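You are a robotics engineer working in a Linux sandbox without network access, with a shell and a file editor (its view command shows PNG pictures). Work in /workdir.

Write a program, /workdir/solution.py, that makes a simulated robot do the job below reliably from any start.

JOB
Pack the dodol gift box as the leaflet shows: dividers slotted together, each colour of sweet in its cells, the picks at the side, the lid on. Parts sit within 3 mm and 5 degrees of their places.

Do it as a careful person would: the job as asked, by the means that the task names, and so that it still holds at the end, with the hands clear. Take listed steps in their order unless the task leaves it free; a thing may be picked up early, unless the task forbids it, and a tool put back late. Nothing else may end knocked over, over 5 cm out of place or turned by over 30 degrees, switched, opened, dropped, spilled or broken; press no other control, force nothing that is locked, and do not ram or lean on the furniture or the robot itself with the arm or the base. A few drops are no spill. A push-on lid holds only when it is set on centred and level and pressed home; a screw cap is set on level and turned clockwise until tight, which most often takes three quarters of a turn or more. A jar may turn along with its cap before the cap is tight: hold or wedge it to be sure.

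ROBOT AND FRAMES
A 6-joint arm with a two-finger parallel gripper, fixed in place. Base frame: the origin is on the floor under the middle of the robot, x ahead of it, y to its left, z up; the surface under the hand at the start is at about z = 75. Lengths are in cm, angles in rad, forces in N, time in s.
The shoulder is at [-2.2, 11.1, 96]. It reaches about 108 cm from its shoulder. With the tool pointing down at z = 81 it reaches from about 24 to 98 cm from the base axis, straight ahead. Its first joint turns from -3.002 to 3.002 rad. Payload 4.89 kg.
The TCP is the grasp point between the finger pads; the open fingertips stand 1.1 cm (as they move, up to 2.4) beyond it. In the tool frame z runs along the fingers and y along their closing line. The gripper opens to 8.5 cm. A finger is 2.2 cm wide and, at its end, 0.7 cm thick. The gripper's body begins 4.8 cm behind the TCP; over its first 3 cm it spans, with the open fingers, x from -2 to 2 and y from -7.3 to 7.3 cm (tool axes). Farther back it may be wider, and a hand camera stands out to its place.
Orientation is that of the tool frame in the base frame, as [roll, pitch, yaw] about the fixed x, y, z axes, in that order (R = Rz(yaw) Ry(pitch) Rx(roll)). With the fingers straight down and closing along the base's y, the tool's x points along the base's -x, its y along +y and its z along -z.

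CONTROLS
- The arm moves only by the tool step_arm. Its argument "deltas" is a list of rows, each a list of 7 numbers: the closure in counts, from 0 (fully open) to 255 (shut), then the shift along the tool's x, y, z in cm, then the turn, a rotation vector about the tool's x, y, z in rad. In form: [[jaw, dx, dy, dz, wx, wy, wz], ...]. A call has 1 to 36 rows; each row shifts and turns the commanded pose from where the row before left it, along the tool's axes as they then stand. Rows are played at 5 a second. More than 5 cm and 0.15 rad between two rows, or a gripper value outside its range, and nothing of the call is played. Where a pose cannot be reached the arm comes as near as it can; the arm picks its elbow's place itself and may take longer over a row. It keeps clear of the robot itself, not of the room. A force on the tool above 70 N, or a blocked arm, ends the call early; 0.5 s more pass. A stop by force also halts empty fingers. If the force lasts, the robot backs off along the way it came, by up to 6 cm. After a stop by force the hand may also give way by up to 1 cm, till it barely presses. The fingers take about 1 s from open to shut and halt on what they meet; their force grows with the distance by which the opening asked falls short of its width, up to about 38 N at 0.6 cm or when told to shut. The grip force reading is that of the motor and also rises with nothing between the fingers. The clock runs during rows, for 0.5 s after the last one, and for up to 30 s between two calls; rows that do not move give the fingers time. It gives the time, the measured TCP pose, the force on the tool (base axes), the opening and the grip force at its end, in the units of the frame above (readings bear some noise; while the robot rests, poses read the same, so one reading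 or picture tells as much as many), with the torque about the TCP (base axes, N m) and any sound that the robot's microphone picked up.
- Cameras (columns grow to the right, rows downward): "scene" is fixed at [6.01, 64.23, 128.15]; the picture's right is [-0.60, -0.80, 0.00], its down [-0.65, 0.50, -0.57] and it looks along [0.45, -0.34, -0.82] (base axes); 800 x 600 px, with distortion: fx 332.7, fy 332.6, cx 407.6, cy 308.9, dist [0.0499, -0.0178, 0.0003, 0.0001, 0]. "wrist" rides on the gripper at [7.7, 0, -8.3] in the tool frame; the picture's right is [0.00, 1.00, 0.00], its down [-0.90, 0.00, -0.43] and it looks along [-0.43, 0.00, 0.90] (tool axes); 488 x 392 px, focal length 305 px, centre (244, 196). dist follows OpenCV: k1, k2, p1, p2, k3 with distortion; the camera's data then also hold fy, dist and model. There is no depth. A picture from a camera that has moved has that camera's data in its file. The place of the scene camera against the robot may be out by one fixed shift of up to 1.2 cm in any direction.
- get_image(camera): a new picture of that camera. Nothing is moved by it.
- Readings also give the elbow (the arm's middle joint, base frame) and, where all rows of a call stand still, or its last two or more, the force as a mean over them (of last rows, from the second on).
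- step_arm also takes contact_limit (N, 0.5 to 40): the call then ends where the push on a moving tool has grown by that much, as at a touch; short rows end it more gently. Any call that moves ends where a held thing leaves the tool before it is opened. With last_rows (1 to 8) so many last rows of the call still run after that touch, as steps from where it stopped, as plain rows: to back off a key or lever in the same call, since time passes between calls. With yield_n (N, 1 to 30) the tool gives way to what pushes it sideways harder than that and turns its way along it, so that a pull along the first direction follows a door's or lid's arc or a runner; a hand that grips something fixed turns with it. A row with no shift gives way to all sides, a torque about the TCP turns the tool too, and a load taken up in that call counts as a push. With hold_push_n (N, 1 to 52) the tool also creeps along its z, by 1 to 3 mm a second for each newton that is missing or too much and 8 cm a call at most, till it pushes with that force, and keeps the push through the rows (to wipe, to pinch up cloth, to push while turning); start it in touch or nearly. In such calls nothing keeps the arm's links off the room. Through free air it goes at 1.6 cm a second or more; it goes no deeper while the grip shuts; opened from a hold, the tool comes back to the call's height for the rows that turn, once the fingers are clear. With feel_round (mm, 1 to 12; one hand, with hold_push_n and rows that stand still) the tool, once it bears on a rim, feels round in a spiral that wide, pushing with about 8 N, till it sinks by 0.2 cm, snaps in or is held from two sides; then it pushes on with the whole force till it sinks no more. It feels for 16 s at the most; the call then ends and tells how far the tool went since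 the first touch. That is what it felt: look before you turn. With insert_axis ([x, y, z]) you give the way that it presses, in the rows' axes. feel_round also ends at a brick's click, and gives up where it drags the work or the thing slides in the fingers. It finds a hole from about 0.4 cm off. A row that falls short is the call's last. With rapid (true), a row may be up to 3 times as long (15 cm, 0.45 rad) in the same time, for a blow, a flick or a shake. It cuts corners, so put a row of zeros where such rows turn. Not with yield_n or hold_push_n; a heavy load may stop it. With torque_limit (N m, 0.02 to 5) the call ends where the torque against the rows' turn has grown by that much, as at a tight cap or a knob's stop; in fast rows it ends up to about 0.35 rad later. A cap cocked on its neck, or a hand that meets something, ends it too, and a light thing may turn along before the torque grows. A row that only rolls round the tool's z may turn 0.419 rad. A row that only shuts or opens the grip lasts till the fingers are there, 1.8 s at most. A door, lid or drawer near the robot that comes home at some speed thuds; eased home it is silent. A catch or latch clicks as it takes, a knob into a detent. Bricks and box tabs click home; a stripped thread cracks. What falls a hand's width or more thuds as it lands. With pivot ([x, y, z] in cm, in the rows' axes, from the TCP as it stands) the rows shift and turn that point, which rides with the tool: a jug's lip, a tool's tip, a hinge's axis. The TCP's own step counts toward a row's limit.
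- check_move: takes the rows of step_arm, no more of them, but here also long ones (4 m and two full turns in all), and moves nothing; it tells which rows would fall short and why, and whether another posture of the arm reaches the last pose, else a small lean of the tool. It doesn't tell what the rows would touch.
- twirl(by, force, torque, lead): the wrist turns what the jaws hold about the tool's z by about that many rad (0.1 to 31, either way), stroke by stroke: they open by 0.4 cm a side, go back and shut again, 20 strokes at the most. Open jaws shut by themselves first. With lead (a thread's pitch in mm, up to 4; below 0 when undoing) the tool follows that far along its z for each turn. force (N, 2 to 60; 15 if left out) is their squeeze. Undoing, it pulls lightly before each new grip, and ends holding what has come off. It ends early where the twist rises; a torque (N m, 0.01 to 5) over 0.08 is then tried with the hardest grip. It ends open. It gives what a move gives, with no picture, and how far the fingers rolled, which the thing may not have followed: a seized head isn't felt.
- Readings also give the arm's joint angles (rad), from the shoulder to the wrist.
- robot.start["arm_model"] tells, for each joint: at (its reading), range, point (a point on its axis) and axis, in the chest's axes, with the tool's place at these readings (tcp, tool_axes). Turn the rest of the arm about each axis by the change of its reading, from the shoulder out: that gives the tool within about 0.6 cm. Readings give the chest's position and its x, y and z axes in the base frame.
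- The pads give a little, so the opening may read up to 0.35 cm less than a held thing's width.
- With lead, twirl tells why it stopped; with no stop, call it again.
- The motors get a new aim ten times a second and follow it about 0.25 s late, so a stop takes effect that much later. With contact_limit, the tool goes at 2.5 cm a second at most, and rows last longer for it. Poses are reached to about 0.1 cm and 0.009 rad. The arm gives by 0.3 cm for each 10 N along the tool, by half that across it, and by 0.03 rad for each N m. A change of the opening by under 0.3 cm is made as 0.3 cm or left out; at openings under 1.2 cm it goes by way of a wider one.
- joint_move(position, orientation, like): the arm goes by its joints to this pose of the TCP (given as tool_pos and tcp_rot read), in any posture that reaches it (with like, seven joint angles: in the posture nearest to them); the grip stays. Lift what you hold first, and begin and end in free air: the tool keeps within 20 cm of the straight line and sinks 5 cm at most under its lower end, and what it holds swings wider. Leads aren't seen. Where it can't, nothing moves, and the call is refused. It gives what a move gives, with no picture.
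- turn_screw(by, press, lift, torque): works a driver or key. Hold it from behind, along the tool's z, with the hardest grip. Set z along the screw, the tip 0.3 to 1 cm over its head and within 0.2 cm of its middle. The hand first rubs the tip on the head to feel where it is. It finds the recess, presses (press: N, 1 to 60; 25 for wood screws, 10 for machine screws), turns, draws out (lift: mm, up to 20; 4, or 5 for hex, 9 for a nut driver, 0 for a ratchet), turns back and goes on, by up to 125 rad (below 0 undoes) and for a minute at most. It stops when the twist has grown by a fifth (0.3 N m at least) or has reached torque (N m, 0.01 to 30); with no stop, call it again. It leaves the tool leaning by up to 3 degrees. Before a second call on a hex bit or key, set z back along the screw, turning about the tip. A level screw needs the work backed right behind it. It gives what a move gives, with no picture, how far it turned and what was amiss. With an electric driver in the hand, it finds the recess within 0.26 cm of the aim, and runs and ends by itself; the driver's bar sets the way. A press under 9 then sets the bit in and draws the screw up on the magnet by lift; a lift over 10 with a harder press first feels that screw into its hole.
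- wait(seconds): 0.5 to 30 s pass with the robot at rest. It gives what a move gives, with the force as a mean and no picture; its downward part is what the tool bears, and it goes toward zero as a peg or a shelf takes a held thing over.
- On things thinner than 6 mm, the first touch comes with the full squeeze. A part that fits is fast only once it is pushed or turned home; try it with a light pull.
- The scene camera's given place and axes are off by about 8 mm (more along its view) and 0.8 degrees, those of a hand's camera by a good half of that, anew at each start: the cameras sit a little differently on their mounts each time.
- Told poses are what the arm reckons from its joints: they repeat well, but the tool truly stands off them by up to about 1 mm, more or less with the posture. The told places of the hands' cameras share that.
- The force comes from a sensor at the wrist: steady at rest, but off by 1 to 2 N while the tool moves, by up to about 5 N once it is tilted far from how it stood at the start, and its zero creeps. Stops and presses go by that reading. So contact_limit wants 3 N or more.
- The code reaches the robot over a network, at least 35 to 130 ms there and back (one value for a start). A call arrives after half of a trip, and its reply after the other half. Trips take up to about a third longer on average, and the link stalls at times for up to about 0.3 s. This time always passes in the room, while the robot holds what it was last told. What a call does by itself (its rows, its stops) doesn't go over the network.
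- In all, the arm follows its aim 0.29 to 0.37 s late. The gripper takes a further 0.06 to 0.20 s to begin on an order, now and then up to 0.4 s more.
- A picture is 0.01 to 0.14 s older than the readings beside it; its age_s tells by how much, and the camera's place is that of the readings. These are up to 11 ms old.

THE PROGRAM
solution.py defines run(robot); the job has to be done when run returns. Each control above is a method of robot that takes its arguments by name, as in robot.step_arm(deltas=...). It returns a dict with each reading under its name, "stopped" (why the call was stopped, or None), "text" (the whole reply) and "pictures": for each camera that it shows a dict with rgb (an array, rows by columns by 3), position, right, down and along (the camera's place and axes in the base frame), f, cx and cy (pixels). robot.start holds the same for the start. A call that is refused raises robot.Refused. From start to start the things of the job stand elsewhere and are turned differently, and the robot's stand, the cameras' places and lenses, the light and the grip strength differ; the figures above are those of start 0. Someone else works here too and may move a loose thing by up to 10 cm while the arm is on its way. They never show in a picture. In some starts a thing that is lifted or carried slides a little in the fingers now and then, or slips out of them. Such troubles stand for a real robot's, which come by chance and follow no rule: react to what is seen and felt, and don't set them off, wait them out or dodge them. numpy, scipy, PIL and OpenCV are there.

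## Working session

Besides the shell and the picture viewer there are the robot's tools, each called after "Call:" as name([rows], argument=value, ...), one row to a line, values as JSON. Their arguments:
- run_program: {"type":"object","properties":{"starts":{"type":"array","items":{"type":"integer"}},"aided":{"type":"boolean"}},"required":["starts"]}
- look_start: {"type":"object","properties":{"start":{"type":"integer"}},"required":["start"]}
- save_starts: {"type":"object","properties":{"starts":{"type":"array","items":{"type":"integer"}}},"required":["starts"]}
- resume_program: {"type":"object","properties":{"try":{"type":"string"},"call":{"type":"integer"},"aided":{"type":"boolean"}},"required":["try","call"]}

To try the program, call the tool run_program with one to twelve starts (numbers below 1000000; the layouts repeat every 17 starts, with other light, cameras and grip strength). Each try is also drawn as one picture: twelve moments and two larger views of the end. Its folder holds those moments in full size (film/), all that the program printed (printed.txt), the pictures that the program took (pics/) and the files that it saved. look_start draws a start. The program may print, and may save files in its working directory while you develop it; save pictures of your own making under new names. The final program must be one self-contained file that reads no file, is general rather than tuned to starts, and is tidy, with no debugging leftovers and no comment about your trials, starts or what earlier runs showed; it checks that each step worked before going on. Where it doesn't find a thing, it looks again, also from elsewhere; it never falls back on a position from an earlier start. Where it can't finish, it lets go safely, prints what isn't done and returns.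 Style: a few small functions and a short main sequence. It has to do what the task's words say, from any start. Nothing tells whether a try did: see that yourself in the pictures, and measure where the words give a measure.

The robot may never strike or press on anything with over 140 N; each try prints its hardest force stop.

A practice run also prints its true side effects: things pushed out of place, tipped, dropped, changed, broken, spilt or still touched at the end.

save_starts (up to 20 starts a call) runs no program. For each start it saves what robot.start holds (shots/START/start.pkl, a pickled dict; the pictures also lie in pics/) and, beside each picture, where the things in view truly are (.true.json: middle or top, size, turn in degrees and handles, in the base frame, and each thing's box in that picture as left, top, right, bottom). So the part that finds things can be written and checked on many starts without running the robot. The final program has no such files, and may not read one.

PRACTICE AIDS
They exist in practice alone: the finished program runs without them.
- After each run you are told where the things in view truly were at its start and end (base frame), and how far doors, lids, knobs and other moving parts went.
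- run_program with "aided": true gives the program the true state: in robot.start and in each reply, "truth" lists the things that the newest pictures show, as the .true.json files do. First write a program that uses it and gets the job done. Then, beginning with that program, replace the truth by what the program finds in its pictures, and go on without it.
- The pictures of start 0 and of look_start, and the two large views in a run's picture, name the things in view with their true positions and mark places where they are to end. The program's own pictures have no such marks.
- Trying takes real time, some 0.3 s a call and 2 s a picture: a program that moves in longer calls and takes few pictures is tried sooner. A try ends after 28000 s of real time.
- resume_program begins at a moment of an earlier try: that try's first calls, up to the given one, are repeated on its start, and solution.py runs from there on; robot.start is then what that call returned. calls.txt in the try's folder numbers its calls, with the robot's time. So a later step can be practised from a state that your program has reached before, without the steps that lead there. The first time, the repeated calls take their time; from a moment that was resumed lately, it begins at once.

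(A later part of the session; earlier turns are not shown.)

```bash
cd /workdir && cat src/f_bench.py
```

```text
# ---------------------------------------------------------------- finding things

LOOKOUTS = ((34, 52, 0), (34, 19, 0), (34, -13, 0), (60, -12, 0.15), (60, 19, 0.15), (58, 50, 0.2))
COUNTS = {LID: 1, SLOTS_UP: 5, PACKET: 3, **{kind: 4 for kind in SWEETS.values()}}     # places worth keeping
LEANS = (0, 0.15, -0.15, 0.3, -0.3, 0.45, 0.6)


@dataclass(eq=False)
class Sighting:
    kind: Kind
    at: np.ndarray
    sure: float = 0.0
    fresh: bool = False     # the thing has just left the fingers here


def distinct(kind, fits, least):
    """The fits that are sure enough, neither sunk into the table nor afloat, and no duplicates; the surest first."""
    kept, fits = [], [(at, sure - np.interp(kind.points(at)[:, 2].min() - TABLE, (-1.5, -0.5, 0.8, 4), (1, 0, 0, 0.1)))
                      for at, sure in fits]
    for at, sure in sorted(fits, key=lambda f: -f[1]):
        if sure > least and all(KDTree(kind.points(other.at)).query(kind.points(at))[0].mean() > 0.9 for other in kept):
            kept.append(Sighting(kind, at, sure))
    return kept


def search(kind, rough, bare, contents):
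    """The things of a kind near a rough pose, however they lie. A fit mostly hidden by the box's contents counts less."""
    def in_sight(at):
        part, whole = (sum(len(outline(kind.model, at, view)[0]) for view in some) for some in (views, bare))
        return min(part / (0.7 * whole + 1), 1)

    views = [view.without(contents) for view in bare]
    fits = [measure_anyhow(kind, at, views) for at in spot(views, kind, rough[:2, 3], 2 + 2 * (kind is not LID), True)]
    fits.append(fit(kind.model, rough, views, kind.freedom, (8, 4, 2, 2)))
    return distinct(kind, [(at, sure * in_sight(at)) for at, sure in fits], kind.sure), views


def sightings(kind, views, count, farthest=np.inf):
    """Where things of a kind seem to be, each from a single view."""
    fits = [measure(kind, rough, [view], 5) for view in views
            for rough in spot([view], kind, view.eye()[:2, 3] + 18 * view.hand[:2, 0], 2 * count) if rough[0, 3] < farthest]
    return distinct(kind, fits, 0.15)[:count]


def box_in(views):
    """The box, which is not to be mistaken for its lid."""
    lids = [lid.at for lid in sightings(LID, views, 1) if lid.sure > 0.7]
    for box in sightings(BOX, views, 3):
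        if box.sure > 0.25 and all(apart(box.at, lid) > 9 for lid in lids):
            return box.at
    raise Mishap('the box is not to be seen')


def leaflet_in(views, box):
    """How far ahead the table ends at the white foot of the leaflet, whose pictures are not to be taken for things."""
    x, y = np.meshgrid(box[0, 3] + np.arange(12, 32, 0.5), box[1, 3] + np.arange(-8, 9))
    maps = [top_view([view], np.dstack([x, y, TABLE + 0 * x]), ['white']) for view in views]
    white = np.any([(bright > np.log(150)) & known for (bright,), known in maps], 0)
    return x[0, white.mean(0) > 0.6].min(initial=x.max())


class Bench:
    """What is known of the table."""

    def __init__(self, arm):
        self.arm, self.box, self.loose, self.packed = arm, None, [], []
        self.held = None                    # the pose of the thing in the hand
        self.bumps = np.zeros((0, 3))       # where the fingertips have met something
        self.margin = 1.0                   # the share of the tolerance that passes for being in place
        self.random = np.random.default_rng()
        self.surveys, self.audited, self.label_up = 0, None, True

    def survey(self, kinds):
        """Look the whole table over, each time from other places."""
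        arm, views = self.arm, []
        arm.grip(OPEN)
        shift, turn = ((0, 0), (6, 0.3), (3, -0.3))[self.surveys % 3]
        self.surveys += 1
        for x, y, lean in LOOKOUTS:
            arm.go(pose(x + shift, y, TABLE + 37, rz=turn) @ pose(ry=-lean))
            views.append(arm.look())
        if self.box is None:
            arm.camera.gain = white_balance(views)
            self.calibrate(box_in(views))
        views, farthest = [view.without(self.contents()) for view in views], leaflet_in(views, self.box) + 4
        for kind in kinds:
            self.loose = [e for e in self.loose if e.kind.name != kind.name]
            self.loose += sightings(kind, views, COUNTS.get(kind, COUNTS[SLOTS_UP]), farthest)

    def calibrate(self, rough):
        """Learn how the camera sits on the hand, from four views of the box."""
        arm, views = self.arm, []
        for yaw, height, ahead in ((0, 19, 0), (-1.4, 17, 1), (1.4, 17, 1), (0.5, 24, 3)):
            arm.go(pose(*rough[:2, 3], TABLE + height, rz=yaw) @ pose(ahead))
            views.append(arm.look())
        tries = []
        for guess, x in product(BOX.guesses, (-1.5, 0, 1.5)):
            box, sure = fit(BOX.model, rough @ guess @ pose(x), views, (2, 2, 0, 0, 0, 0.1), (25, 20, 12, 8, 4, 2, 2),
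                            (0.6,) * 3 + (0.015,) * 3)
            tries.append((sure, box, arm.camera.mount))
            arm.camera.mount = np.eye(4)
        sure, box, mount = max(tries, key=lambda t: t[0])
        if sure < 0.78:
            raise Mishap('the box could not be measured')
        self.box, arm.camera.mount = box, mount

    def track_box(self, views):
        """Measure the box anew, since it is light and gets nudged; tells whether it is still about there."""
        box, sure = refit(BOX.model, self.box, views, (0.5, 0.5, 0, 0, 0, 0.03))
        if sure > 0.35:
            self.box = box
        return sure > 0.35

    def find_box(self):
        """Look from high up where the box has been moved to."""
        arm = self.arm
        arm.go(raised(arm.hand, 10))
        arm.go(raised(facing_out(self.box), 30) @ pose(-6))
        box = box_in([arm.look()])
        self.box = min((box, box @ pose(rz=np.pi)), key=lambda m: abs(wrap(yaw_of(m) - yaw_of(self.box))))

    def contents(self, but=None):
        return [(step.kind, self.box @ step.place) for step in self.packed if step is not but]

    def obstacles(self):
        """Points on the edges of everything that is known."""
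        things = [(BOX, self.box), *self.contents(), *((e.kind, e.at) for e in self.loose if e.sure > e.kind.sure)]
        return np.vstack([self.bumps, *(kind.points(at) for kind, at in things)])

    def in_box(self, at):
        return BOX.distance(self.box, at[:3, 3]) < 0.5

    def expect(self, kind, at):
        """Note where a thing has left the fingers."""
        self.held = None
        self.loose.append(Sighting(kind, at, fresh=True))

    def look_round(self, place, height):
        """Three views of a place; they also bring its neighbours up to date."""
        arm, views = self.arm, []
        arm.grip(OPEN)
        side = 0.8 if swing(arm.hand) > 0 else -0.8
        for turn, back in ((side, 1.5), (0, 5), (-side, 1.5)):
            stand = pose(rz=turn) @ pose(-back, 0, height)
            arm.go(arm.first_in_reach(facing_out(place) @ pose(ry=-lean) @ stand for lean in LEANS))
            views.append(arm.look())
        for e in self.loose:
            if apart(e.at, place) < NEAR and e.sure > e.kind.sure:
                at, e.sure = refit(e.kind.model, e.at, views, e.kind.freedom)
                e.at = at if e.sure > e.kind.sure else e.at
        return views

    def examine(self, lead, kind):
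        """Search closely round a sighting, which is then used up; gives the things of its kind there, and the views."""
        try:
            views = self.look_round(lead.at, kind.distant)
        finally:
            self.loose.remove(lead)
        if kind is not LID:
            if apart(lead.at, self.box) < 16 and not self.track_box(views) and self.in_box(lead.at):
                self.find_box()
            views = [view.behind(BOX.model, self.box) for view in views]
        found, views = search(kind, lead.at, views, [] if kind is LID else self.contents())
        self.loose = [e for e in self.loose if e.kind.name != kind.name or apart(e.at, lead.at) > NEAR - 2
                      and all(apart(e.at, f.at) > 2 for f in found)] + found
        return found, views

    def find(self, kind):
        """The thing of a kind to go on with: one just let go or in the box, else the nearest; gives its pose and the views."""
        def for_other_step(e):
            return kind.name == 'divider' and not self.in_box(e.at) and e.at[2, 2] * (1 if e.kind is kind else -1) < -0.9

        def faint(e):
            return e.sure < kind.sure + 0.07

        def order(e):
            return not e.fresh, not (e.fresh and self.in_box(e.at)), for_other_step(e), e.sure < kind.sure, e.at[0, 3]

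        for stage in ('known places', 'whole table', 'doubtful things'):
            if stage == 'whole table':
                self.survey([kind])
                self.loose.append(Sighting(kind, self.box))
            leads = [e for e in self.loose if e.kind.name == kind.name]
            for lead in sorted(leads, key=order):
                found, views = self.examine(lead, kind) if lead in self.loose else ([], None)
                if stage != 'doubtful things':
                    found = [e for e in found if not for_other_step(e) and (lead.fresh or not faint(e))]
                if found:
                    thing = min(found, key=lambda e: (faint(e), not self.in_box(e.at), apart(e.at, lead.at)))
                    self.loose.remove(thing)
                    return thing.at, views
        raise Mishap(f'no {kind.name} was found')

    def error(self, step, at):
        """How far a thing is off its place, with 3 mm or 5 degrees counting as 1."""
        middle = pose(z=1.5)
        off = min((twist(inv(self.box @ step.place @ middle) @ m @ middle) for m in step.alike(at)), key=lambda t: norm(t[3:]))
        if step.kind is LID:    # it hides the box, but can't be down on it without being centred
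            off[:2] /= 4
        return max(norm(off[:2]) / 0.3, abs(off[2]) / 0.45, abs(off[5]) / 0.087, norm(off[3:5]) / 0.12)

    def shows(self, step, views):
        """Whether the views show the thing of a step in its place."""
        kind = TOP_EDGE if step.hold is BY_FACES else step.kind
        others = [] if kind is LID else self.contents(step)
        at, sure = measure(kind, self.box @ step.place, [view.without(others) for view in views], 6)
        if kind is PACKET:      # once it has rolled over in its narrow channel, no finger gets beside it
            self.label_up = by_label(at, views) is at
        return sure > kind.sure - 0.1 and self.error(step, at) < self.margin

    def check(self, steps):
        """Look at things that should be in their places: those that are count as packed, the others are to be searched for."""
        covered = LID in (step.kind for step in steps)
        for _ in range(2):
            place = self.box @ steps[0].place if len(steps) == 1 else self.box
            views = self.look_round(place, max(step.kind.distant for step in steps))
            if covered or self.track_box(views):
                break
            self.find_box()
        views = views if covered else [view.behind(BOX.model, self.box) for view in views]
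        self.bumps = self.bumps[:0]
        for step in steps:
            self.packed = [other for other in self.packed if other is not step]
            if self.shows(step, views):
                self.packed.append(step)
            else:
                self.expect(step.kind, self.box @ step.place)
```

```bash
cd /workdir && cat src/a_geo.py src/b_vision.py
```

```text
"""Pack the dodol gift box: dividers, sweets by colour, bamboo picks, lid.

Everything is found with the wrist camera. A thing is first spotted by a flat template
and then measured by fitting the outline of a 3D model to the edges in the pictures.
Poses are 4 x 4 matrices in the base frame, in cm. A thing's origin is the middle of its foot.
The hand's frame is the tool's frame turned over: z up, the camera on the side of -x.
"""
from copy import copy
from dataclasses import dataclass, replace
from itertools import product

import cv2
import numpy as np
from numpy.linalg import inv, norm
from scipy.spatial import ConvexHull, KDTree
from scipy.spatial.transform import Rotation

TABLE = 75.0
UP = np.array([0.0, 0.0, 1.0])


# ---------------------------------------------------------------- poses

def pose(x=0.0, y=0.0, z=0.0, rx=0.0, ry=0.0, rz=0.0):
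    """A shift and a rotation vector as a matrix."""
    m = np.eye(4)
    m[:3, :3], m[:3, 3] = Rotation.from_rotvec([rx, ry, rz]).as_matrix(), (x, y, z)
    return m


def twist(m):
    """The six numbers of a pose."""
    return np.r_[m[:3, 3], Rotation.from_matrix(m[:3, :3]).as_rotvec()]


def moved(m, points):
    return points @ m[:3, :3].T + m[:3, 3]


def about(height, **turn):
    """A turn about a point at some height."""
    return pose(z=height) @ pose(**turn) @ pose(z=-height)


def raised(m, height):
    return pose(z=height) @ m


def wrap(angle, period=2 * np.pi):
    return (angle + period / 2) % period - period / 2


def yaw_of(m):
    return np.arctan2(m[1, 0], m[0, 0])


def tilt_of(m):
    return np.arccos(np.clip(m[2, 2], -1, 1))


def apart(a, b):
    return norm(a[:2, 3] - b[:2, 3])


def bearing(m):
    """The direction in which a place lies from the robot."""
    return np.arctan2(m[1, 3], m[0, 3])


def swing(m):
    """How far a pose is turned from facing away from the robot."""
    return wrap(yaw_of(m) - bearing(m))


def facing_out(m):
    """A level pose on the table, at the place of another, that faces away from the robot."""
    return pose(m[0, 3], m[1, 3], TABLE, rz=bearing(m))


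# ---------------------------------------------------------------- pictures

HUES = {'red': 0.0, 'brown': 1.0, 'gold': 1.3, 'green': 2.15, 'purple': -0.9}


def shade(rgb, colour):
    """How strongly each pixel shows a hue, whatever the light; for 'white', how bright it is."""
    log = np.log(rgb + 8)
    if colour not in HUES:
        return log.mean(-1)
    chroma = (log[..., 0] - log[..., 1] + 1j * (log[..., 1] - log[..., 2])) * np.exp(-1j * HUES[colour])
    lit = np.clip(rgb[..., 1] / 50 - 0.5, 0, 1) if colour == 'gold' else 1     # deep shadows look golden too
    return np.maximum(chroma.real - abs(chroma.imag), 0) * lit


class Solid:
    """A convex piece of a model, with points along its edges."""

    def __init__(self, corners, colour=None, step=0.4):
        hull = ConvexHull(corners)
        self.colour, self.corners, self.planes, rows = colour, hull.points, hull.equations, []
        for i, j in ((i, j) for i, near in enumerate(hull.neighbors) for j in near if i < j):
            one, other = self.planes[i, :3], self.planes[j, :3]
            if one @ other < 0.999:
                a, b = hull.points[np.intersect1d(hull.simplices[i], hull.simplices[j])]
                n = max(round(norm(b - a) / step), min(4, int(norm(b - a) / 0.07) * (step < 0.25)), 1)
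                rows += [(a + (b - a) * (k + 0.5) / n, (b - a) / norm(b - a), one, other) for k in range(n)]
        self.points, self.tangents, self.one, self.other = np.array(rows).transpose(1, 0, 2)

    def outline(self, eye):
        """Which edge points lie on the outline as seen from the eye, leaving out edges seen end on."""
        sight = eye - self.points
        aslant = abs((sight * self.tangents).sum(1)) < 0.97 * norm(sight, axis=1)
        return aslant & ((sight * self.one).sum(1) * (sight * self.other).sum(1) < 0)

    def depth(self, eye, rays):
        """Where each ray enters the solid, in lengths of the ray; infinite where it misses."""
        slope = rays @ self.planes[:, :3].T + 1e-12
        t = -(self.planes @ [*eye, 1]) / slope
        enter, leave = np.where(slope < 0, t, 0), np.where(slope > 0, t, np.inf).min(1)
        open_top = (self.planes[enter.argmax(1), 2] > 0.99) & (self.colour == 'cup')
        return np.where((enter.max(1) < leave) & ~open_top, enter.max(1), np.inf)


class Ring(Solid):
    """A ring of a paper cup: its thin bright rim, or the crease round its foot."""

    def __init__(self, radius, height, colour):
        self.colour = colour
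        self.one = self.other = ring(1, 0, 48)
        self.points = self.corners = ring(radius, height, 48)
        self.tangents = np.cross(UP, self.one)

    def outline(self, eye):
        return np.full(len(self.points), self.colour == 'rim' or eye[2] < 0)

    def depth(self, eye, rays):
        return np.full(len(rays), np.inf)


def block(x, y, z, colour=None, step=0.4):
    return Solid(list(product(x, y, z)), colour, step)


def ring(radius, height, count):
    a = np.arange(count) * 2 * np.pi / count
    return np.c_[radius * np.cos(a), radius * np.sin(a), np.full(count, height)]


def fingertip(gap):
    """How far the fingertips stand beyond the TCP."""
    return np.interp(gap, [1.6, 2.6, 3.85, 4.85, 6.25, 8.5], [2.42, 2.39, 2.27, 2.15, 1.85, 1.1])


def finger_parts(gap):
    """The corners of each finger's pad, back and link, in the hand's frame."""
    y, z = gap / 2, -fingertip(gap)
    parts = ((1.2, ((y - 0.05, z - 0.05), (y + 0.75, z - 0.05), (y + 0.75, 5), (y - 0.05, 5))),
             (0.85, ((y, z + 0.5), (y + 1.5, z + 0.5), (y + 1.7, z + 4), (y, z + 4))),
             (0.85, ((y, z + 3.9), (y + 3.1, z + 4.1), (6.6 + y / 4, 6), (1, 6))))
    return [np.array([(sx * x, sy * a, b) for sx in (1, -1) for a, b in side]) for sy in (1, -1) for x, side in parts]


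def told_pose(picture):
    u, _, vt = np.linalg.svd(np.c_[picture['right'], picture['down'], picture['along']])
    m = pose(*picture['position'])
    m[:3, :3] = u @ vt
    return m


class Camera:
    """The wrist camera: where the hand is from it as told, its colour balance and how it truly sits on its mount."""

    def __init__(self, to_hand):
        self.to_hand, self.gain, self.mount = to_hand, np.ones(3), np.eye(4)


class View:
    """One picture with the poses of the camera and of the hand."""

    def __init__(self, picture, gap, camera):
        self.raw, self.camera = picture['rgb'].astype(np.float32), camera
        self.f, self.centre = picture['f'], np.array([picture['cx'], picture['cy']])
        self.told = told_pose(picture)
        self.hand = self.told @ camera.to_hand
        self.free = np.pad(np.full(np.array(self.raw.shape[:2]) - 4, np.inf, np.float32), 2)     # how deep each pixel sees
        self.free[self.covered(moved(self.hand, corners) for corners in finger_parts(gap))] = 0

    def covered(self, bodies):
        """The pixels of some convex bodies, given by their corners."""
        mask = np.zeros(self.free.shape, np.uint8)
        for corners in bodies:
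            cv2.fillConvexPoly(mask, cv2.convexHull(np.int32(self.pixels(corners))), 1)
        return mask > 0

    def behind(self, solids, at):
        """This view with what lies behind some solids hidden."""
        view, uv = copy(self), np.indices(self.free.shape)[::-1].reshape(2, -1).T
        eye, rays = moved(inv(at), self.eye()[:3, 3]), self.rays(uv) @ at[:3, :3]
        for solid in solids:
            view.free = np.minimum(view.free, np.float32(solid.depth(eye, rays)).reshape(self.free.shape))
        return view

    def without(self, things):
        """This view with some things hidden, given as kinds and poses; what lies on top of them stays in sight."""
        view = copy(self)
        view.free = self.free.copy()
        for kind, at in things:
            mask = self.covered(moved(at, solid.corners) for solid in kind.model)
            drop = self.eye()[2, 3] - kind.points(at)[:, 2].max() - 0.8
            view.free[mask] = np.minimum(view.free[mask], drop / abs(self.rays(np.argwhere(mask)[:, ::-1])[:, 2]))
        return view

    def eye(self, mount=None):
        return self.told @ (self.camera.mount if mount is None else mount)

    def pixels(self, points, mount=None):
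        p = moved(inv(self.eye(mount)), points)
        return self.centre + self.f * p[..., :2] / np.maximum(p[..., 2:], 0.1)

    def rays(self, uv):
        return np.c_[(uv - self.centre) / self.f, np.ones(len(uv))] @ self.eye()[:3, :3].T

    def clear(self, uv, points):
        """Which pixels lie in the picture and are not hidden up to the depth of some points."""
        grid, depth = np.float32(uv).reshape(-1, uv.shape[-2], 2), moved(inv(self.eye()), points)[..., 2]
        return cv2.remap(self.free, grid, None, cv2.INTER_NEAREST).reshape(depth.shape) > np.maximum(depth - 0.5, 0)

    def colours(self, uv):
        return self.camera.gain * cv2.remap(self.raw, uv.astype(np.float32), None, cv2.INTER_LINEAR,
                                            borderMode=cv2.BORDER_REPLICATE)


def white_balance(views):
    """Gains that make the brightest things (mats, paper, the box's floor) grey."""
    rgb = np.vstack([view.raw.reshape(-1, 3)[::7] for view in views])
    white = np.median(rgb[rgb.min(1) > np.percentile(rgb.min(1), 90)], 0)
    return 190 / white


# ---------------------------------------------------------------- measuring by outlines

def outline(model, at, view):
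    """The visible outline of a model: its points, their pixels, outward normals and colours."""
    eye, found = moved(inv(at), view.eye()[:3, 3]), []
    for solid in model:
        on = solid.outline(eye)
        if not on.any():
            continue
        points = solid.points[on]
        uv, ahead, outward = (view.pixels(moved(at, points + 0.01 * d))
                              for d in (0, solid.tangents[on], (solid.one + solid.other)[on]))
        normal = (ahead - uv)[:, ::-1] * (1, -1)
        normal *= (np.sign(((outward - uv) * normal).sum(1)) / (norm(normal, axis=1) + 1e-9))[:, None]
        keep = view.clear(uv + 2 * normal, moved(at, points)) & view.clear(uv - 2 * normal, moved(at, points))
        rays = view.rays(np.vstack([uv + 0.2 * normal, uv + 2.5 * normal])) @ at[:3, :3]
        far = norm(points - eye, axis=1) / norm(rays, axis=1).reshape(2, -1)
        for other in model:
            if other is not solid:
                depth = other.depth(eye, rays).reshape(2, -1)
                keep &= (np.isinf(depth) if other.colour == solid.colour else depth > far - 0.3).all(0)
        found.append((points[keep], uv[keep], normal[keep], np.full(keep.sum(), solid.colour, object)))
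    return [np.concatenate(column) for column in zip(*found)]


def clearness(rgb, colour):
    """How much each place of some colour profiles looks like the edge of a part (1 is plain to see)."""
    if colour in ('cup', 'crease'):
        return norm(np.log((rgb[:, 1:-7] + 8) / (rgb[:, 7:-1] + 8)), axis=2) / (0.6 if colour == 'cup' else 0.3)
    f = shade(rgb, colour)
    if colour == 'rim':
        return (f[:, 4:-4] - np.maximum(f[:, :-8], f[:, 8:])) / 0.15
    return (f[:, 1:-7] - f[:, 7:-1]) / (0.3 if colour in HUES else 0.15)


def find_edges(view, uv, normal, colour, reach):
    """How far along each normal the picture shows the edge (px), and how clearly (0 to 1)."""
    s = np.arange(-reach - 2, reach + 2.1, 0.5)
    line, side = uv[:, None] + s[:, None] * normal[:, None], normal[:, None, ::-1] * (1, -1)
    rgb = np.mean([view.colours(line + k * side) for k in (-1.2, 0, 1.2)], 0)
    clear = np.zeros((len(uv), len(s) - 8))
    for name in set(colour):
        clear[colour == name] = clearness(rgb[colour == name], name)
    best, rows = (clear * (1 - 0.4 * (s[4:-4] / reach) ** 2)).argmax(1), np.arange(len(uv))
    near = rgb[rows[:, None], best[:, None] + np.arange(9)]
    slope = np.maximum(np.einsum('nkc,nc->nk', np.diff(near, axis=1), near[:, 8] - near[:, 0]), 0) ** 2
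    fine = slope @ np.arange(-1.75, 2, 0.5) / (slope.sum(1) + 1e-6)
    return s[best + 4] + fine * (colour != 'rim'), np.clip(clear[rows, best], 0, 1)


def share(confirmed, normals):
    """The confirmed share of an outline, given by its normals in each view; short edges count nearly as much as long."""
    sector = np.concatenate([np.int32(np.round(np.arctan2(*n.T) * 4 / np.pi)) % 8 + 8 * k for k, n in enumerate(normals)])
    weight = 1 / (np.bincount(sector)[sector] + 5)
    return confirmed @ weight / max(weight.sum(), 1.5 * len(normals))


def fit(model, at, views, freedom, reaches=(8, 4, 2, 2), mount_freedom=(0,) * 6):
    """Move a model until its outline lies on the edges in the views.

    freedom: how far the pose may be off along and about the thing's axes (0 holds it).
    Returns the pose and the share of the outline that the pictures confirm.
    """
    spread, camera = np.r_[freedom, mount_freedom], views[0].camera
    free, x, first, mount = np.flatnonzero(spread), np.zeros(12), at, camera.mount
    for reach in reaches:
        seen = []
        for view in views:
            points, uv, normal, colour = outline(model, at, view)
            if len(uv):
                offset, weight = find_edges(view, uv, normal, colour, reach)
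                seen.append((view, points, uv + offset[:, None] * normal, normal, weight))
        if not seen:
            return at, 0.0

        def misfit(x):
            thing, sitting = first @ pose(*x[:6]), mount @ pose(*x[6:])
            return np.concatenate([((view.pixels(moved(thing, points), sitting) - uv) * normal).sum(1)
                                   for view, points, uv, normal, _ in seen])

        weight, error = np.concatenate([s[4] for s in seen]), misfit(x)
        slopes = np.array([misfit(x + 1e-4 * np.eye(12)[k]) - error for k in free]).T / 1e-4
        step = np.zeros(len(free))
        for scale in np.geomspace(reach, 0.2 * reach, 6):
            trust = weight ** 2 / (1 + ((error + slopes @ step) / scale) ** 2) ** 2
            step = -np.linalg.solve(slopes.T * trust @ slopes + np.diag(spread[free] ** -2.0),
                                    slopes.T * trust @ error + x[free] / spread[free] ** 2)
        x[free] += step
        at, camera.mount = first @ pose(*x[:6]), mount @ pose(*x[6:])
    return at, share(weight * np.exp(-(error + slopes @ step) ** 2 / 2), [s[3] for s in seen])


def refit(model, at, views, freedom):
    """Fit a thing that has most likely stayed where it was, but may have moved."""
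    return max((fit(model, at, views, freedom, reaches) for reaches in ((6, 3, 2, 2), (32, 24, 12, 6, 3, 2))),
               key=lambda f: f[1])


# ---------------------------------------------------------------- spotting by templates

NEAR = 10       # the radius of a close search


def top_view(views, points, colours):
    """How some colours show at level points, as the views agree on it, and which points are seen."""
    pixels = [view.pixels(points) for view in views]
    seen = np.array([view.clear(uv, points) for view, uv in zip(views, pixels)])
    rgb = np.array([view.colours(uv) for view, uv in zip(views, pixels)])
    known = seen.sum(0) > len(views) // 2
    maps = [(shade(rgb, colour) * seen).sum(0) / np.maximum(seen.sum(0), 1) for colour in colours]
    return [np.float32(np.where(known, m, np.median(m[known]) if known.any() else 0)) for m in maps], known


def spot(views, kind, middle, count, anyhow=False):
    """The likeliest rough poses of a kind of thing round a place: far round as it usually lies, or near by anyhow."""
    radius, lifts = (NEAR, np.arange(-1.5, 4, 0.75)) if anyhow else (36, [0])
    marks, least = (kind.marks[:1], 0.3) if anyhow else (kind.marks, 0.6)
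    span, k = (np.arange(-round(4 * r), round(4 * r) + 1) / 4 for r in (radius + kind.reach, kind.reach))
    x, y = np.meshgrid(middle[0] + span, middle[1] + span)
    best, best_yaw, best_z = np.zeros((3, *x.shape))
    for z in kind.level + np.array(lifts):
        maps, known = top_view(views, np.dstack([x, y, np.full_like(x, z + kind.plane)]), [m[0] for m in marks])
        for yaw in np.arange(0, np.pi, 0.8 / kind.reach if kind.reach > 4 else np.pi):
            along, across = np.cos(yaw) * k + np.sin(yaw) * k[:, None], np.cos(yaw) * k[:, None] - np.sin(yaw) * k
            score = 100.0 * (known & (np.hypot(x - middle[0], y - middle[1]) < radius))
            for picture, (_, (a, b), *bands, contrast) in zip(maps, marks):
                d = np.maximum(abs(along) - a, abs(across) - b)
                on, off = ((d > low) & (d < high) for low, high in bands)
                score = np.minimum(score, cv2.filter2D(picture, -1, (on / on.sum() - off / off.sum()) / contrast))
            best_yaw[score > best], best_z[score > best], best = yaw, z, np.maximum(best, score)
    found = []
    while len(found) < count and best.max() > least:
        i = np.unravel_index(best.argmax(), best.shape)
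        found.append(pose(x[i], y[i], best_z[i], rz=best_yaw[i]))
        along, across, _ = moved(inv(found[-1]), np.dstack([x, y, 0 * x])).transpose(2, 0, 1)
        best[(abs(along) < kind.reach) & (abs(across) < 2.5)] = 0
    return found
```

```bash
cd /workdir && cat src/c_things.py src/d_arm.py src/e_plan.py
```

```text
# ---------------------------------------------------------------- the things

@dataclass(eq=False)
class Kind:
    """A kind of thing: its shape, and how it is spotted and measured."""
    name: str
    model: list
    half: tuple         # its half length and half width
    reach: float        # the radius of its template
    level: float        # the usual height of its foot
    plane: float        # the height of its marks over its foot
    marks: list         # (colour, half sizes, band of distances that shows it, band that doesn't, contrast)
    freedom: tuple      # how far a rough pose may be off
    guesses: list       # how it may stand to a rough pose
    tumbles: list = ()  # how it may lie after a fall
    sure: float = 0.55  # the share of its outline that has to be confirmed
    body: list = None   # its whole shape, where the model is only a part

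    @property
    def distant(self):
        """The height of the hand from which such a thing is looked at."""
        return 10.5 + 0.8 * self.reach

    def distance(self, at, point):
        """How far a point lies beside such a thing."""
        return norm(np.maximum(abs(moved(inv(at), point)[:2]) - self.half, 0))

    def points(self, at):
        """Points along the edges of such a thing."""
        return moved(at, np.vstack([solid.points for solid in self.body or self.model]))


def frame(x, y, width, z):
    """Four red bars round a rectangle of half sizes x and y."""
    return [bar for s in (1, -1) for bar in (block((s * x, s * (x - width)), (-y, y), z, 'red'),
                                             block((-x, x), (s * y, s * (y - width)), z, 'red'))]


def leaning(height, *rings):
    """Turns that lean a thing all round; a ring gives the angle and the number of directions."""
    return [about(height, rx=rx, ry=ry) for angle, count in rings for rx, ry, _ in ring(angle, 0, count)]


def sweet_kind(colour):
    pyramid = np.vstack([ring(1.42, 0.86, 3), ring(-0.81, 0.86, 3), ring(0.86, 1.9, 3), ring(0, 2.86, 1)])
    cup = np.vstack([ring(1.65, 0, 24), ring(1.885, 1.63, 24)])
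    model = [Solid(pyramid, colour, 0.2), Ring(1.9, 1.63, 'rim'), Ring(1.62, 0, 'crease'), Solid(cup, 'cup', 0.3)]
    guesses = [m @ pose(rz=k * np.pi / 6) for m in leaning(1.5, (0, 1), (0.4, 6)) for k in range(4)]
    tumbles = [m @ pose(rz=k * np.pi / 3) for m in leaning(1.2, (0.9, 7), (1.45, 9)) for k in range(2)]
    return Kind(colour + ' sweet', model, (1.9, 1.9), 3, TABLE + 0.6, 1.5, [(colour, (0, 0), (-1, 0.9), (1.9, 2.6), 0.35)],
                (0.4, 0.4, 0.4, 0.15, 0.15, 0.3), guesses, tumbles + leaning(1.2, (2, 8), (2.5, 8), (np.pi, 1)), 0.46)


def divider_kind(slots, bar):
    teeth = [block(x, (-0.15, 0.15), slots, 'gold', 0.2) for x in ((-8.35, -3.06), (-2.64, 2.64), (3.06, 8.35))]
    tumbles = [about(1.2, ry=pitch) @ about(1.1, rx=k * np.pi / 4) for pitch in (-0.2, 0, 0.2) for k in range(8)]
    return Kind('divider', [block((-8.35, 8.35), (-0.15, 0.15), bar, 'gold', 0.2), *teeth], (8.35, 0.15), 9.5, TABLE + 0.8, 1.6,
                [('gold', (8.2, 0.15), (-1, 0), (1.4, 2.0), 0.3)], (0.8, 0.5, 0.4, 0.1, 0.03, 0.05),
                [pose(x) for x in (-1.5, 0, 1.5)], tumbles, 0.58)


BOX = Kind('box', [*frame(9.95, 8.7, 0.25, (0, 4)), block((7.2, 7.45), (-8.45, 8.45), (0.4, 2.4), 'red'),
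                   block((-9.7, 9.7), (-8.45, 8.45), (0, 0.4), 'floor')], (9.95, 8.7), 13, TABLE, 4,
           [('red', (9.95, 8.7), (-0.4, 0.05), (-7, -4.5), 0.4)],
           (1, 1, 0, 0, 0, 0.1), [pose(rz=k * np.pi / 2) for k in range(4)])
BOX.body = BOX.model + frame(9.95, 8.7, 0.25, (2, 3))
LID = Kind('lid', [*frame(10.34, 9.09, 1.45, (1.79, 1.95)), *frame(10.34, 9.09, 0.25, (0, 1.95)),
                   block((-10.34, 10.34), (-0.6, 0.6), (1.95, 2.03), 'gold')], (10.34, 9.09), 13, TABLE + 0.8, 2,
           [('red', (10.35, 9.1), (-1.3, -0.2), (-4, -2.5), 0.5), ('gold', (9.5, 0.3), (-1, 0), (2, 3), 0.4)],
           (0.6, 0.6, 0.5, 0.05, 0.05, 0.05), [np.eye(4)], [pose(rz=np.pi / 2), *leaning(2, (0.15, 6))])
PACKET = Kind('packet of picks', [block((-6.5, 6.5), (-0.8, 0.8), (1.59, 1.6), 'white', 0.2)], (6.5, 0.8), 8, TABLE + 0.4, 1.6,
              [('white', (6.5, 0.8), (-0.35, -0.05), (0.2, 0.7), 0.15), ('white', (3.8, 0.3), (0.2, 0.45), (-1, 0), 0.1)],
              (0.5, 0.5, 0.5, 0.03, 0.06, 0.05), [pose(x, y) for x in (-2, 0, 2) for y in (-1.1, 0, 1.1)],
              [about(1.6, rx=rx, ry=ry) for rx in (-0.5, 0, 0.5) for ry in (-0.25, 0, 0.25)], 0.72,
              [block((-6.5, 6.5), (-0.8, 0.8), (0, 1.6))])
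SLOTS_UP, SLOTS_DOWN = divider_kind((1, 2), (0, 1)), divider_kind((0, 1), (1, 2))
TOP_EDGE = replace(SLOTS_UP, model=[block((-8.35, 8.35), (-0.15, 0.15), (1.99, 2), 'gold', 0.2)],     # the rest is in shadow
                   freedom=(0.3, 0.3, 0.4, 0, 0.03, 0.03), guesses=[np.eye(4)], sure=0.75)
SWEETS = {colour: sweet_kind(colour) for colour in ('brown', 'green', 'purple')}


def measure(kind, rough, views, reach=8):
    """The best fit from a rough pose, and the share of the outline that confirms it."""
    tries = [fit(kind.model, rough @ guess, views, kind.freedom, (reach, reach / 2, 3)) for guess in kind.guesses]
    return fit(kind.model, max(tries, key=lambda t: t[1])[0], views, kind.freedom, (3, 2, 2))


def measure_anyhow(kind, rough, views):
    """The same for a thing that may lie in any way; in doubt it is taken to stand."""
    tries = [fit(kind.model, rough @ guess, views, kind.freedom, (14, 8, 4)) for guess in (*kind.guesses, *kind.tumbles)]
    starts = [at for at, _ in sorted(tries, key=lambda t: -t[1])[:4]]
    if kind.name == 'divider':
        starts.append(starts[0] @ about(1, rx=np.pi))
    tries = [fit(kind.model, at, views, kind.freedom, (6, 3, 2, 2)) for at in starts]
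    return max(tries, key=lambda t: t[1] + 0.06 * (abs(t[0][2, 2]) > 0.9))


def flattened(at):
    """A divider that seems to lie nearly flat lies quite flat."""
    roll = wrap(np.arctan2(at[2, 1], at[2, 2]) - np.pi / 2, np.pi)
    return at @ about(1, rx=-roll) if abs(roll) < 0.2 else at


def by_label(at, views):
    """The packet's pose with its printed face as the top, whichever face lies up."""
    def print_on(face):
        line = moved(face, np.linspace((-3.5, 0, 1.6), (3.5, 0, 1.6), 70))
        facing = [view for view in views if moved(inv(face), view.eye()[:3, 3])[2] > 5]
        bright = [shade(view.colours(view.pixels(line)[None]), 'white')[0] for view in facing]
        unseen = 0.06 + 0.01 * face[2, 2]
        return max((np.median(abs(b[3:] - b[:-3])) for b in bright), default=unseen)

    return at if print_on(at) > 0.1 else max((at @ about(0.8, rx=k * np.pi / 2) for k in (1, 2, 3)), key=print_on)

# ---------------------------------------------------------------- the arm

FLIP = pose(ry=np.pi)       # from the hand's frame to the tool's, and back
OPEN = 8.5


class Mishap(Exception):
    """A step went wrong and has to be begun again."""


def path(start, goal, step, turn=0.045):
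    """Hand poses up to a goal. While the hand turns it draws in, clear of the leaflet."""
    first, last = (np.r_[m[:3, 3], twist(pose(rz=-yaw_of(m)) @ m)[3:], bearing(m) + swing(m)] for m in (start, goal))
    way = last - first
    count = int(max(norm(way[:3]) / step, norm(way[3:]) / turn)) + 1
    bow = max(abs(way[6]) - 0.6, 0) * np.interp(max(first[0], last[0]), (50, 65), (0, 5))
    for t in np.arange(1, count + 1) / count:
        x, y, z, *lean, yaw = first + t * way
        yield pose(x - bow * np.sin(np.pi * t), y, z, rz=yaw) @ pose(0, 0, 0, *lean)


class Arm:
    """Moves the hand to poses in the base frame and takes pictures."""

    def __init__(self, robot):
        self.robot, self.opening = robot, OPEN
        self.read(robot.start)
        self.camera = Camera(inv(told_pose(robot.start['pictures']['wrist'])) @ self.hand)

    def read(self, reply):
        tool = pose(*reply['tool_pos'])
        tool[:3, :3] = Rotation.from_euler('xyz', reply['tcp_rot']).as_matrix()
        self.hand, self.gap = tool @ FLIP, reply['finger_gap']
        self.holding = reply['grasp_force'] > 3 and self.gap > self.opening + 0.12

    def rows(self, poses):
        tools = [m @ FLIP for m in (self.hand, *poses)]
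        return [[round(30 * (OPEN - self.opening)), *twist(inv(a) @ b).tolist()] for a, b in zip(tools, tools[1:])]

    def play(self, poses, **options):
        """Go through the poses; tells whether nothing stopped the hand."""
        poses = list(poses)
        for k in range(0, len(poses), 36):
            try:
                reply = self.robot.step_arm(deltas=self.rows(poses[k:k + 36]), **options)
            except self.robot.Refused:
                return False
            self.read(reply)
            if reply['stopped']:
                return False
        return True

    def reaches(self, goal):
        rows = self.rows(path(self.hand, goal, 8, 0.2))
        return len(rows) <= 36 and 'every row is in reach' in self.robot.check_move(deltas=rows)['text']

    def first_in_reach(self, poses):
        for m in poses:
            if self.reaches(m):
                return m
        raise Mishap('it is out of reach')

    def go(self, goal):
        """Move through free air, gently if something is held."""
        if not self.play([*path(self.hand, goal, *((0.9, 0.045) if self.holding else (3, 0.09))), goal, goal]):
            raise Mishap('a move was stopped')

    def feel(self, goal, force=4.0):
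        """Go slowly and stop at a touch; returns how far short of the goal the hand is."""
        self.play(path(self.hand, goal, 0.3, 0.025), contact_limit=force)
        return norm(goal[:3, 3] - self.hand[:3, 3])

    def settle(self, goal, off):
        """Come to a pose exactly. The joints stick in tiny moves, so it is neared from all sides in turn."""
        for k in range(8):
            aside = goal @ pose(0.25 * np.cos(2.4 * k), 0.25 * np.sin(2.4 * k), 0.1, rz=0.02 * (-1) ** k)
            if not self.play([*path(self.hand, aside, 0.9), aside, goal, goal]):
                raise Mishap('a move was stopped')
            if off(self.hand) < 1:
                break

    def grip(self, opening):
        if opening != self.opening:
            self.opening = opening
            self.play([self.hand])

    def let_go(self, opening):
        """Open the fingers and draw them back."""
        self.grip(opening)
        self.play(path(self.hand, raised(self.hand @ pose(z=3), 0.01), 1))
        self.play(path(self.hand, raised(self.hand, 5), 3))

    def look(self):
        view = View(self.robot.get_image(camera='wrist')['pictures']['wrist'], self.gap, self.camera)
        self.hand = view.hand
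        return view


# ---------------------------------------------------------------- the leaflet

@dataclass
class Pinch:
    """A way to take a thing that can't be taken as usual."""
    frames: list        # places on it where the fingers can close along y and come in along -z
    width: float        # its width between the fingers
    closed: float       # the opening that holds it
    half: float         # half the height of what they touch
    ranges: tuple       # of pitch, roll, shift along x and y, depth and opening
    cost: float = 0.0


@dataclass
class Hold:
    """How a kind of thing is held and set in."""
    openings: tuple     # to approach, to hold and to let go
    width: float        # its width between the fingers
    tips: float         # the height of the fingertips over its foot
    back: float         # the hand is so far off its middle, to show its near end to the camera
    turns: int          # the number of turns in which it looks the same
    slip: tuple         # how far it may have slid in the fingers
    pinches: tuple = ()
    touches: tuple = ()     # the opening, and the places for the fingertips, to slide it from above


@dataclass(eq=False)
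class Step:
    kind: Kind
    hold: Hold
    place: np.ndarray               # in the frame of the box, whose x points to the side channel
    drop: float = 0.0               # it is let go so far over its seat
    fingers: np.ndarray = None      # how the fingers stand to it, if not square

    def grips(self):
        """The hand's two poses in the thing's frame."""
        hold, stand = self.hold, np.eye(4) if self.fingers is None else self.fingers
        return [stand @ pose(rz=turn) @ pose(-hold.back, 0, hold.tips + fingertip(hold.width)) for turn in (0, np.pi)]

    def alike(self, at):
        """The poses in which the thing looks the same."""
        return [at @ pose(rz=2 * np.pi * k / self.hold.turns) for k in range(self.hold.turns)]


def along_bar(reach, height, quarters):
    """Places along a bar, from some of its four sides, with the hand either way round."""
    return [pose(x, 0, height, rx=k * np.pi / 2) @ pose(rz=turn)
            for x in range(-reach, reach + 1) for k in quarters for turn in (0, np.pi)]


FACES = Pinch(along_bar(6, 1, (0, 2)), 0.3, 0, 1, ((-0.3, 0.3), (-0.75, 0.75), (0, 0), (0, 0), (0.6, 1.2), (1.3, 3.8)))
EDGES = Pinch(along_bar(6, 1, (1, 3)), 2, 1.7, 0.15, ((0, 0), (0, 0), (0, 0), (-0.2, 0.2), (0.3, 0.3), (2.4, 2.75)), 2)
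SIDES = Pinch(along_bar(4, 0.8, range(4)), 1.6, 1.25, 0.8,
              ((-0.3, 0.3), (-0.4, 0.4), (0, 0), (-0.3, 0.3), (0.35, 0.45), (2, 3.2)))
CUP = Pinch([pose(z=0.8, rz=k * np.pi / 24) for k in range(48)], 3.75, 3.1, 0.8,
            ((-np.pi, np.pi), (-0.3, 0.3), (-0.6, 0.6), (-0.5, 0.5), (0.55, 1.2), (3.85, 5.2)))
ON_CUP = 2.5, [pose(z=1.6, rz=k * np.pi / 12) @ pose(x) for k in range(24) for x in (-0.7, -0.35, 0, 0.35, 0.7)]
ON_TOP = 0, [pose(0, y, 1.6, rz=turn) for y in np.linspace(-0.9, 0.9, 37) for turn in (0, np.pi)]

BY_FACES = Hold((2, 0, 1.3), 0.3, 0.85, 0.8, 2, (0.3, 0.05, 0, 0, 0, 0.005), (FACES, EDGES))
BY_CUP = Hold((4.7, 3.3, 3.95), 3.8, 0.85, 0, 3, (0.3, 0.1, 0.3, 0.05, 0.15, 0.1), (CUP,), ON_CUP)
BY_SIDES = Hold((3.5, 1.25, 2.15), 1.6, 1.0, 0, 2, (0.3, 0.1, 0.1, 0, 0.02, 0.01), (SIDES,), ON_TOP)
BY_TAB = Hold((2.8, 0, 2.8), 0.6, 2.6, 1.2, 2, (0.3, 0.1, 0.2, 0.01, 0.02, 0.01))
GRID, PITCH, FLOOR, RIM = -1.25, 5.715, 0.4, 4.0
CELLS = {'brown': ((-1, 1), (0, 0), (1, -1)), 'green': ((0, 1), (1, 0), (-1, -1)), 'purple': ((1, 1), (-1, 0), (0, -1))}


def sweet_step(colour, i, j):
    """The fingertips go down where the cell has no high wall; in a corner they stand aslant and stay over the dividers."""
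    fingers = pose(rz=np.pi / 2) if i >= 0 else pose(rz=-j * np.pi / 4) @ pose(0.45 * abs(j))
    return Step(SWEETS[colour], BY_CUP, pose(GRID + i * PITCH, j * PITCH, FLOOR), 1.25 if i < 0 and j else 0.65, fingers)


STEPS = [*(Step(SLOTS_UP, BY_FACES, pose(GRID, s * PITCH / 2, FLOOR)) for s in (1, -1)),
         *(Step(SLOTS_DOWN, BY_FACES, pose(GRID + s * PITCH / 2, 0, FLOOR, rz=np.pi / 2)) for s in (1, -1)),
         *(sweet_step(colour, i, j) for colour, cells in CELLS.items() for i, j in cells),
         Step(PACKET, BY_SIDES, pose(8.575, 0, FLOOR, rz=np.pi / 2), 2.75),
         Step(LID, BY_TAB, pose(0, 0, 2.35))]
```

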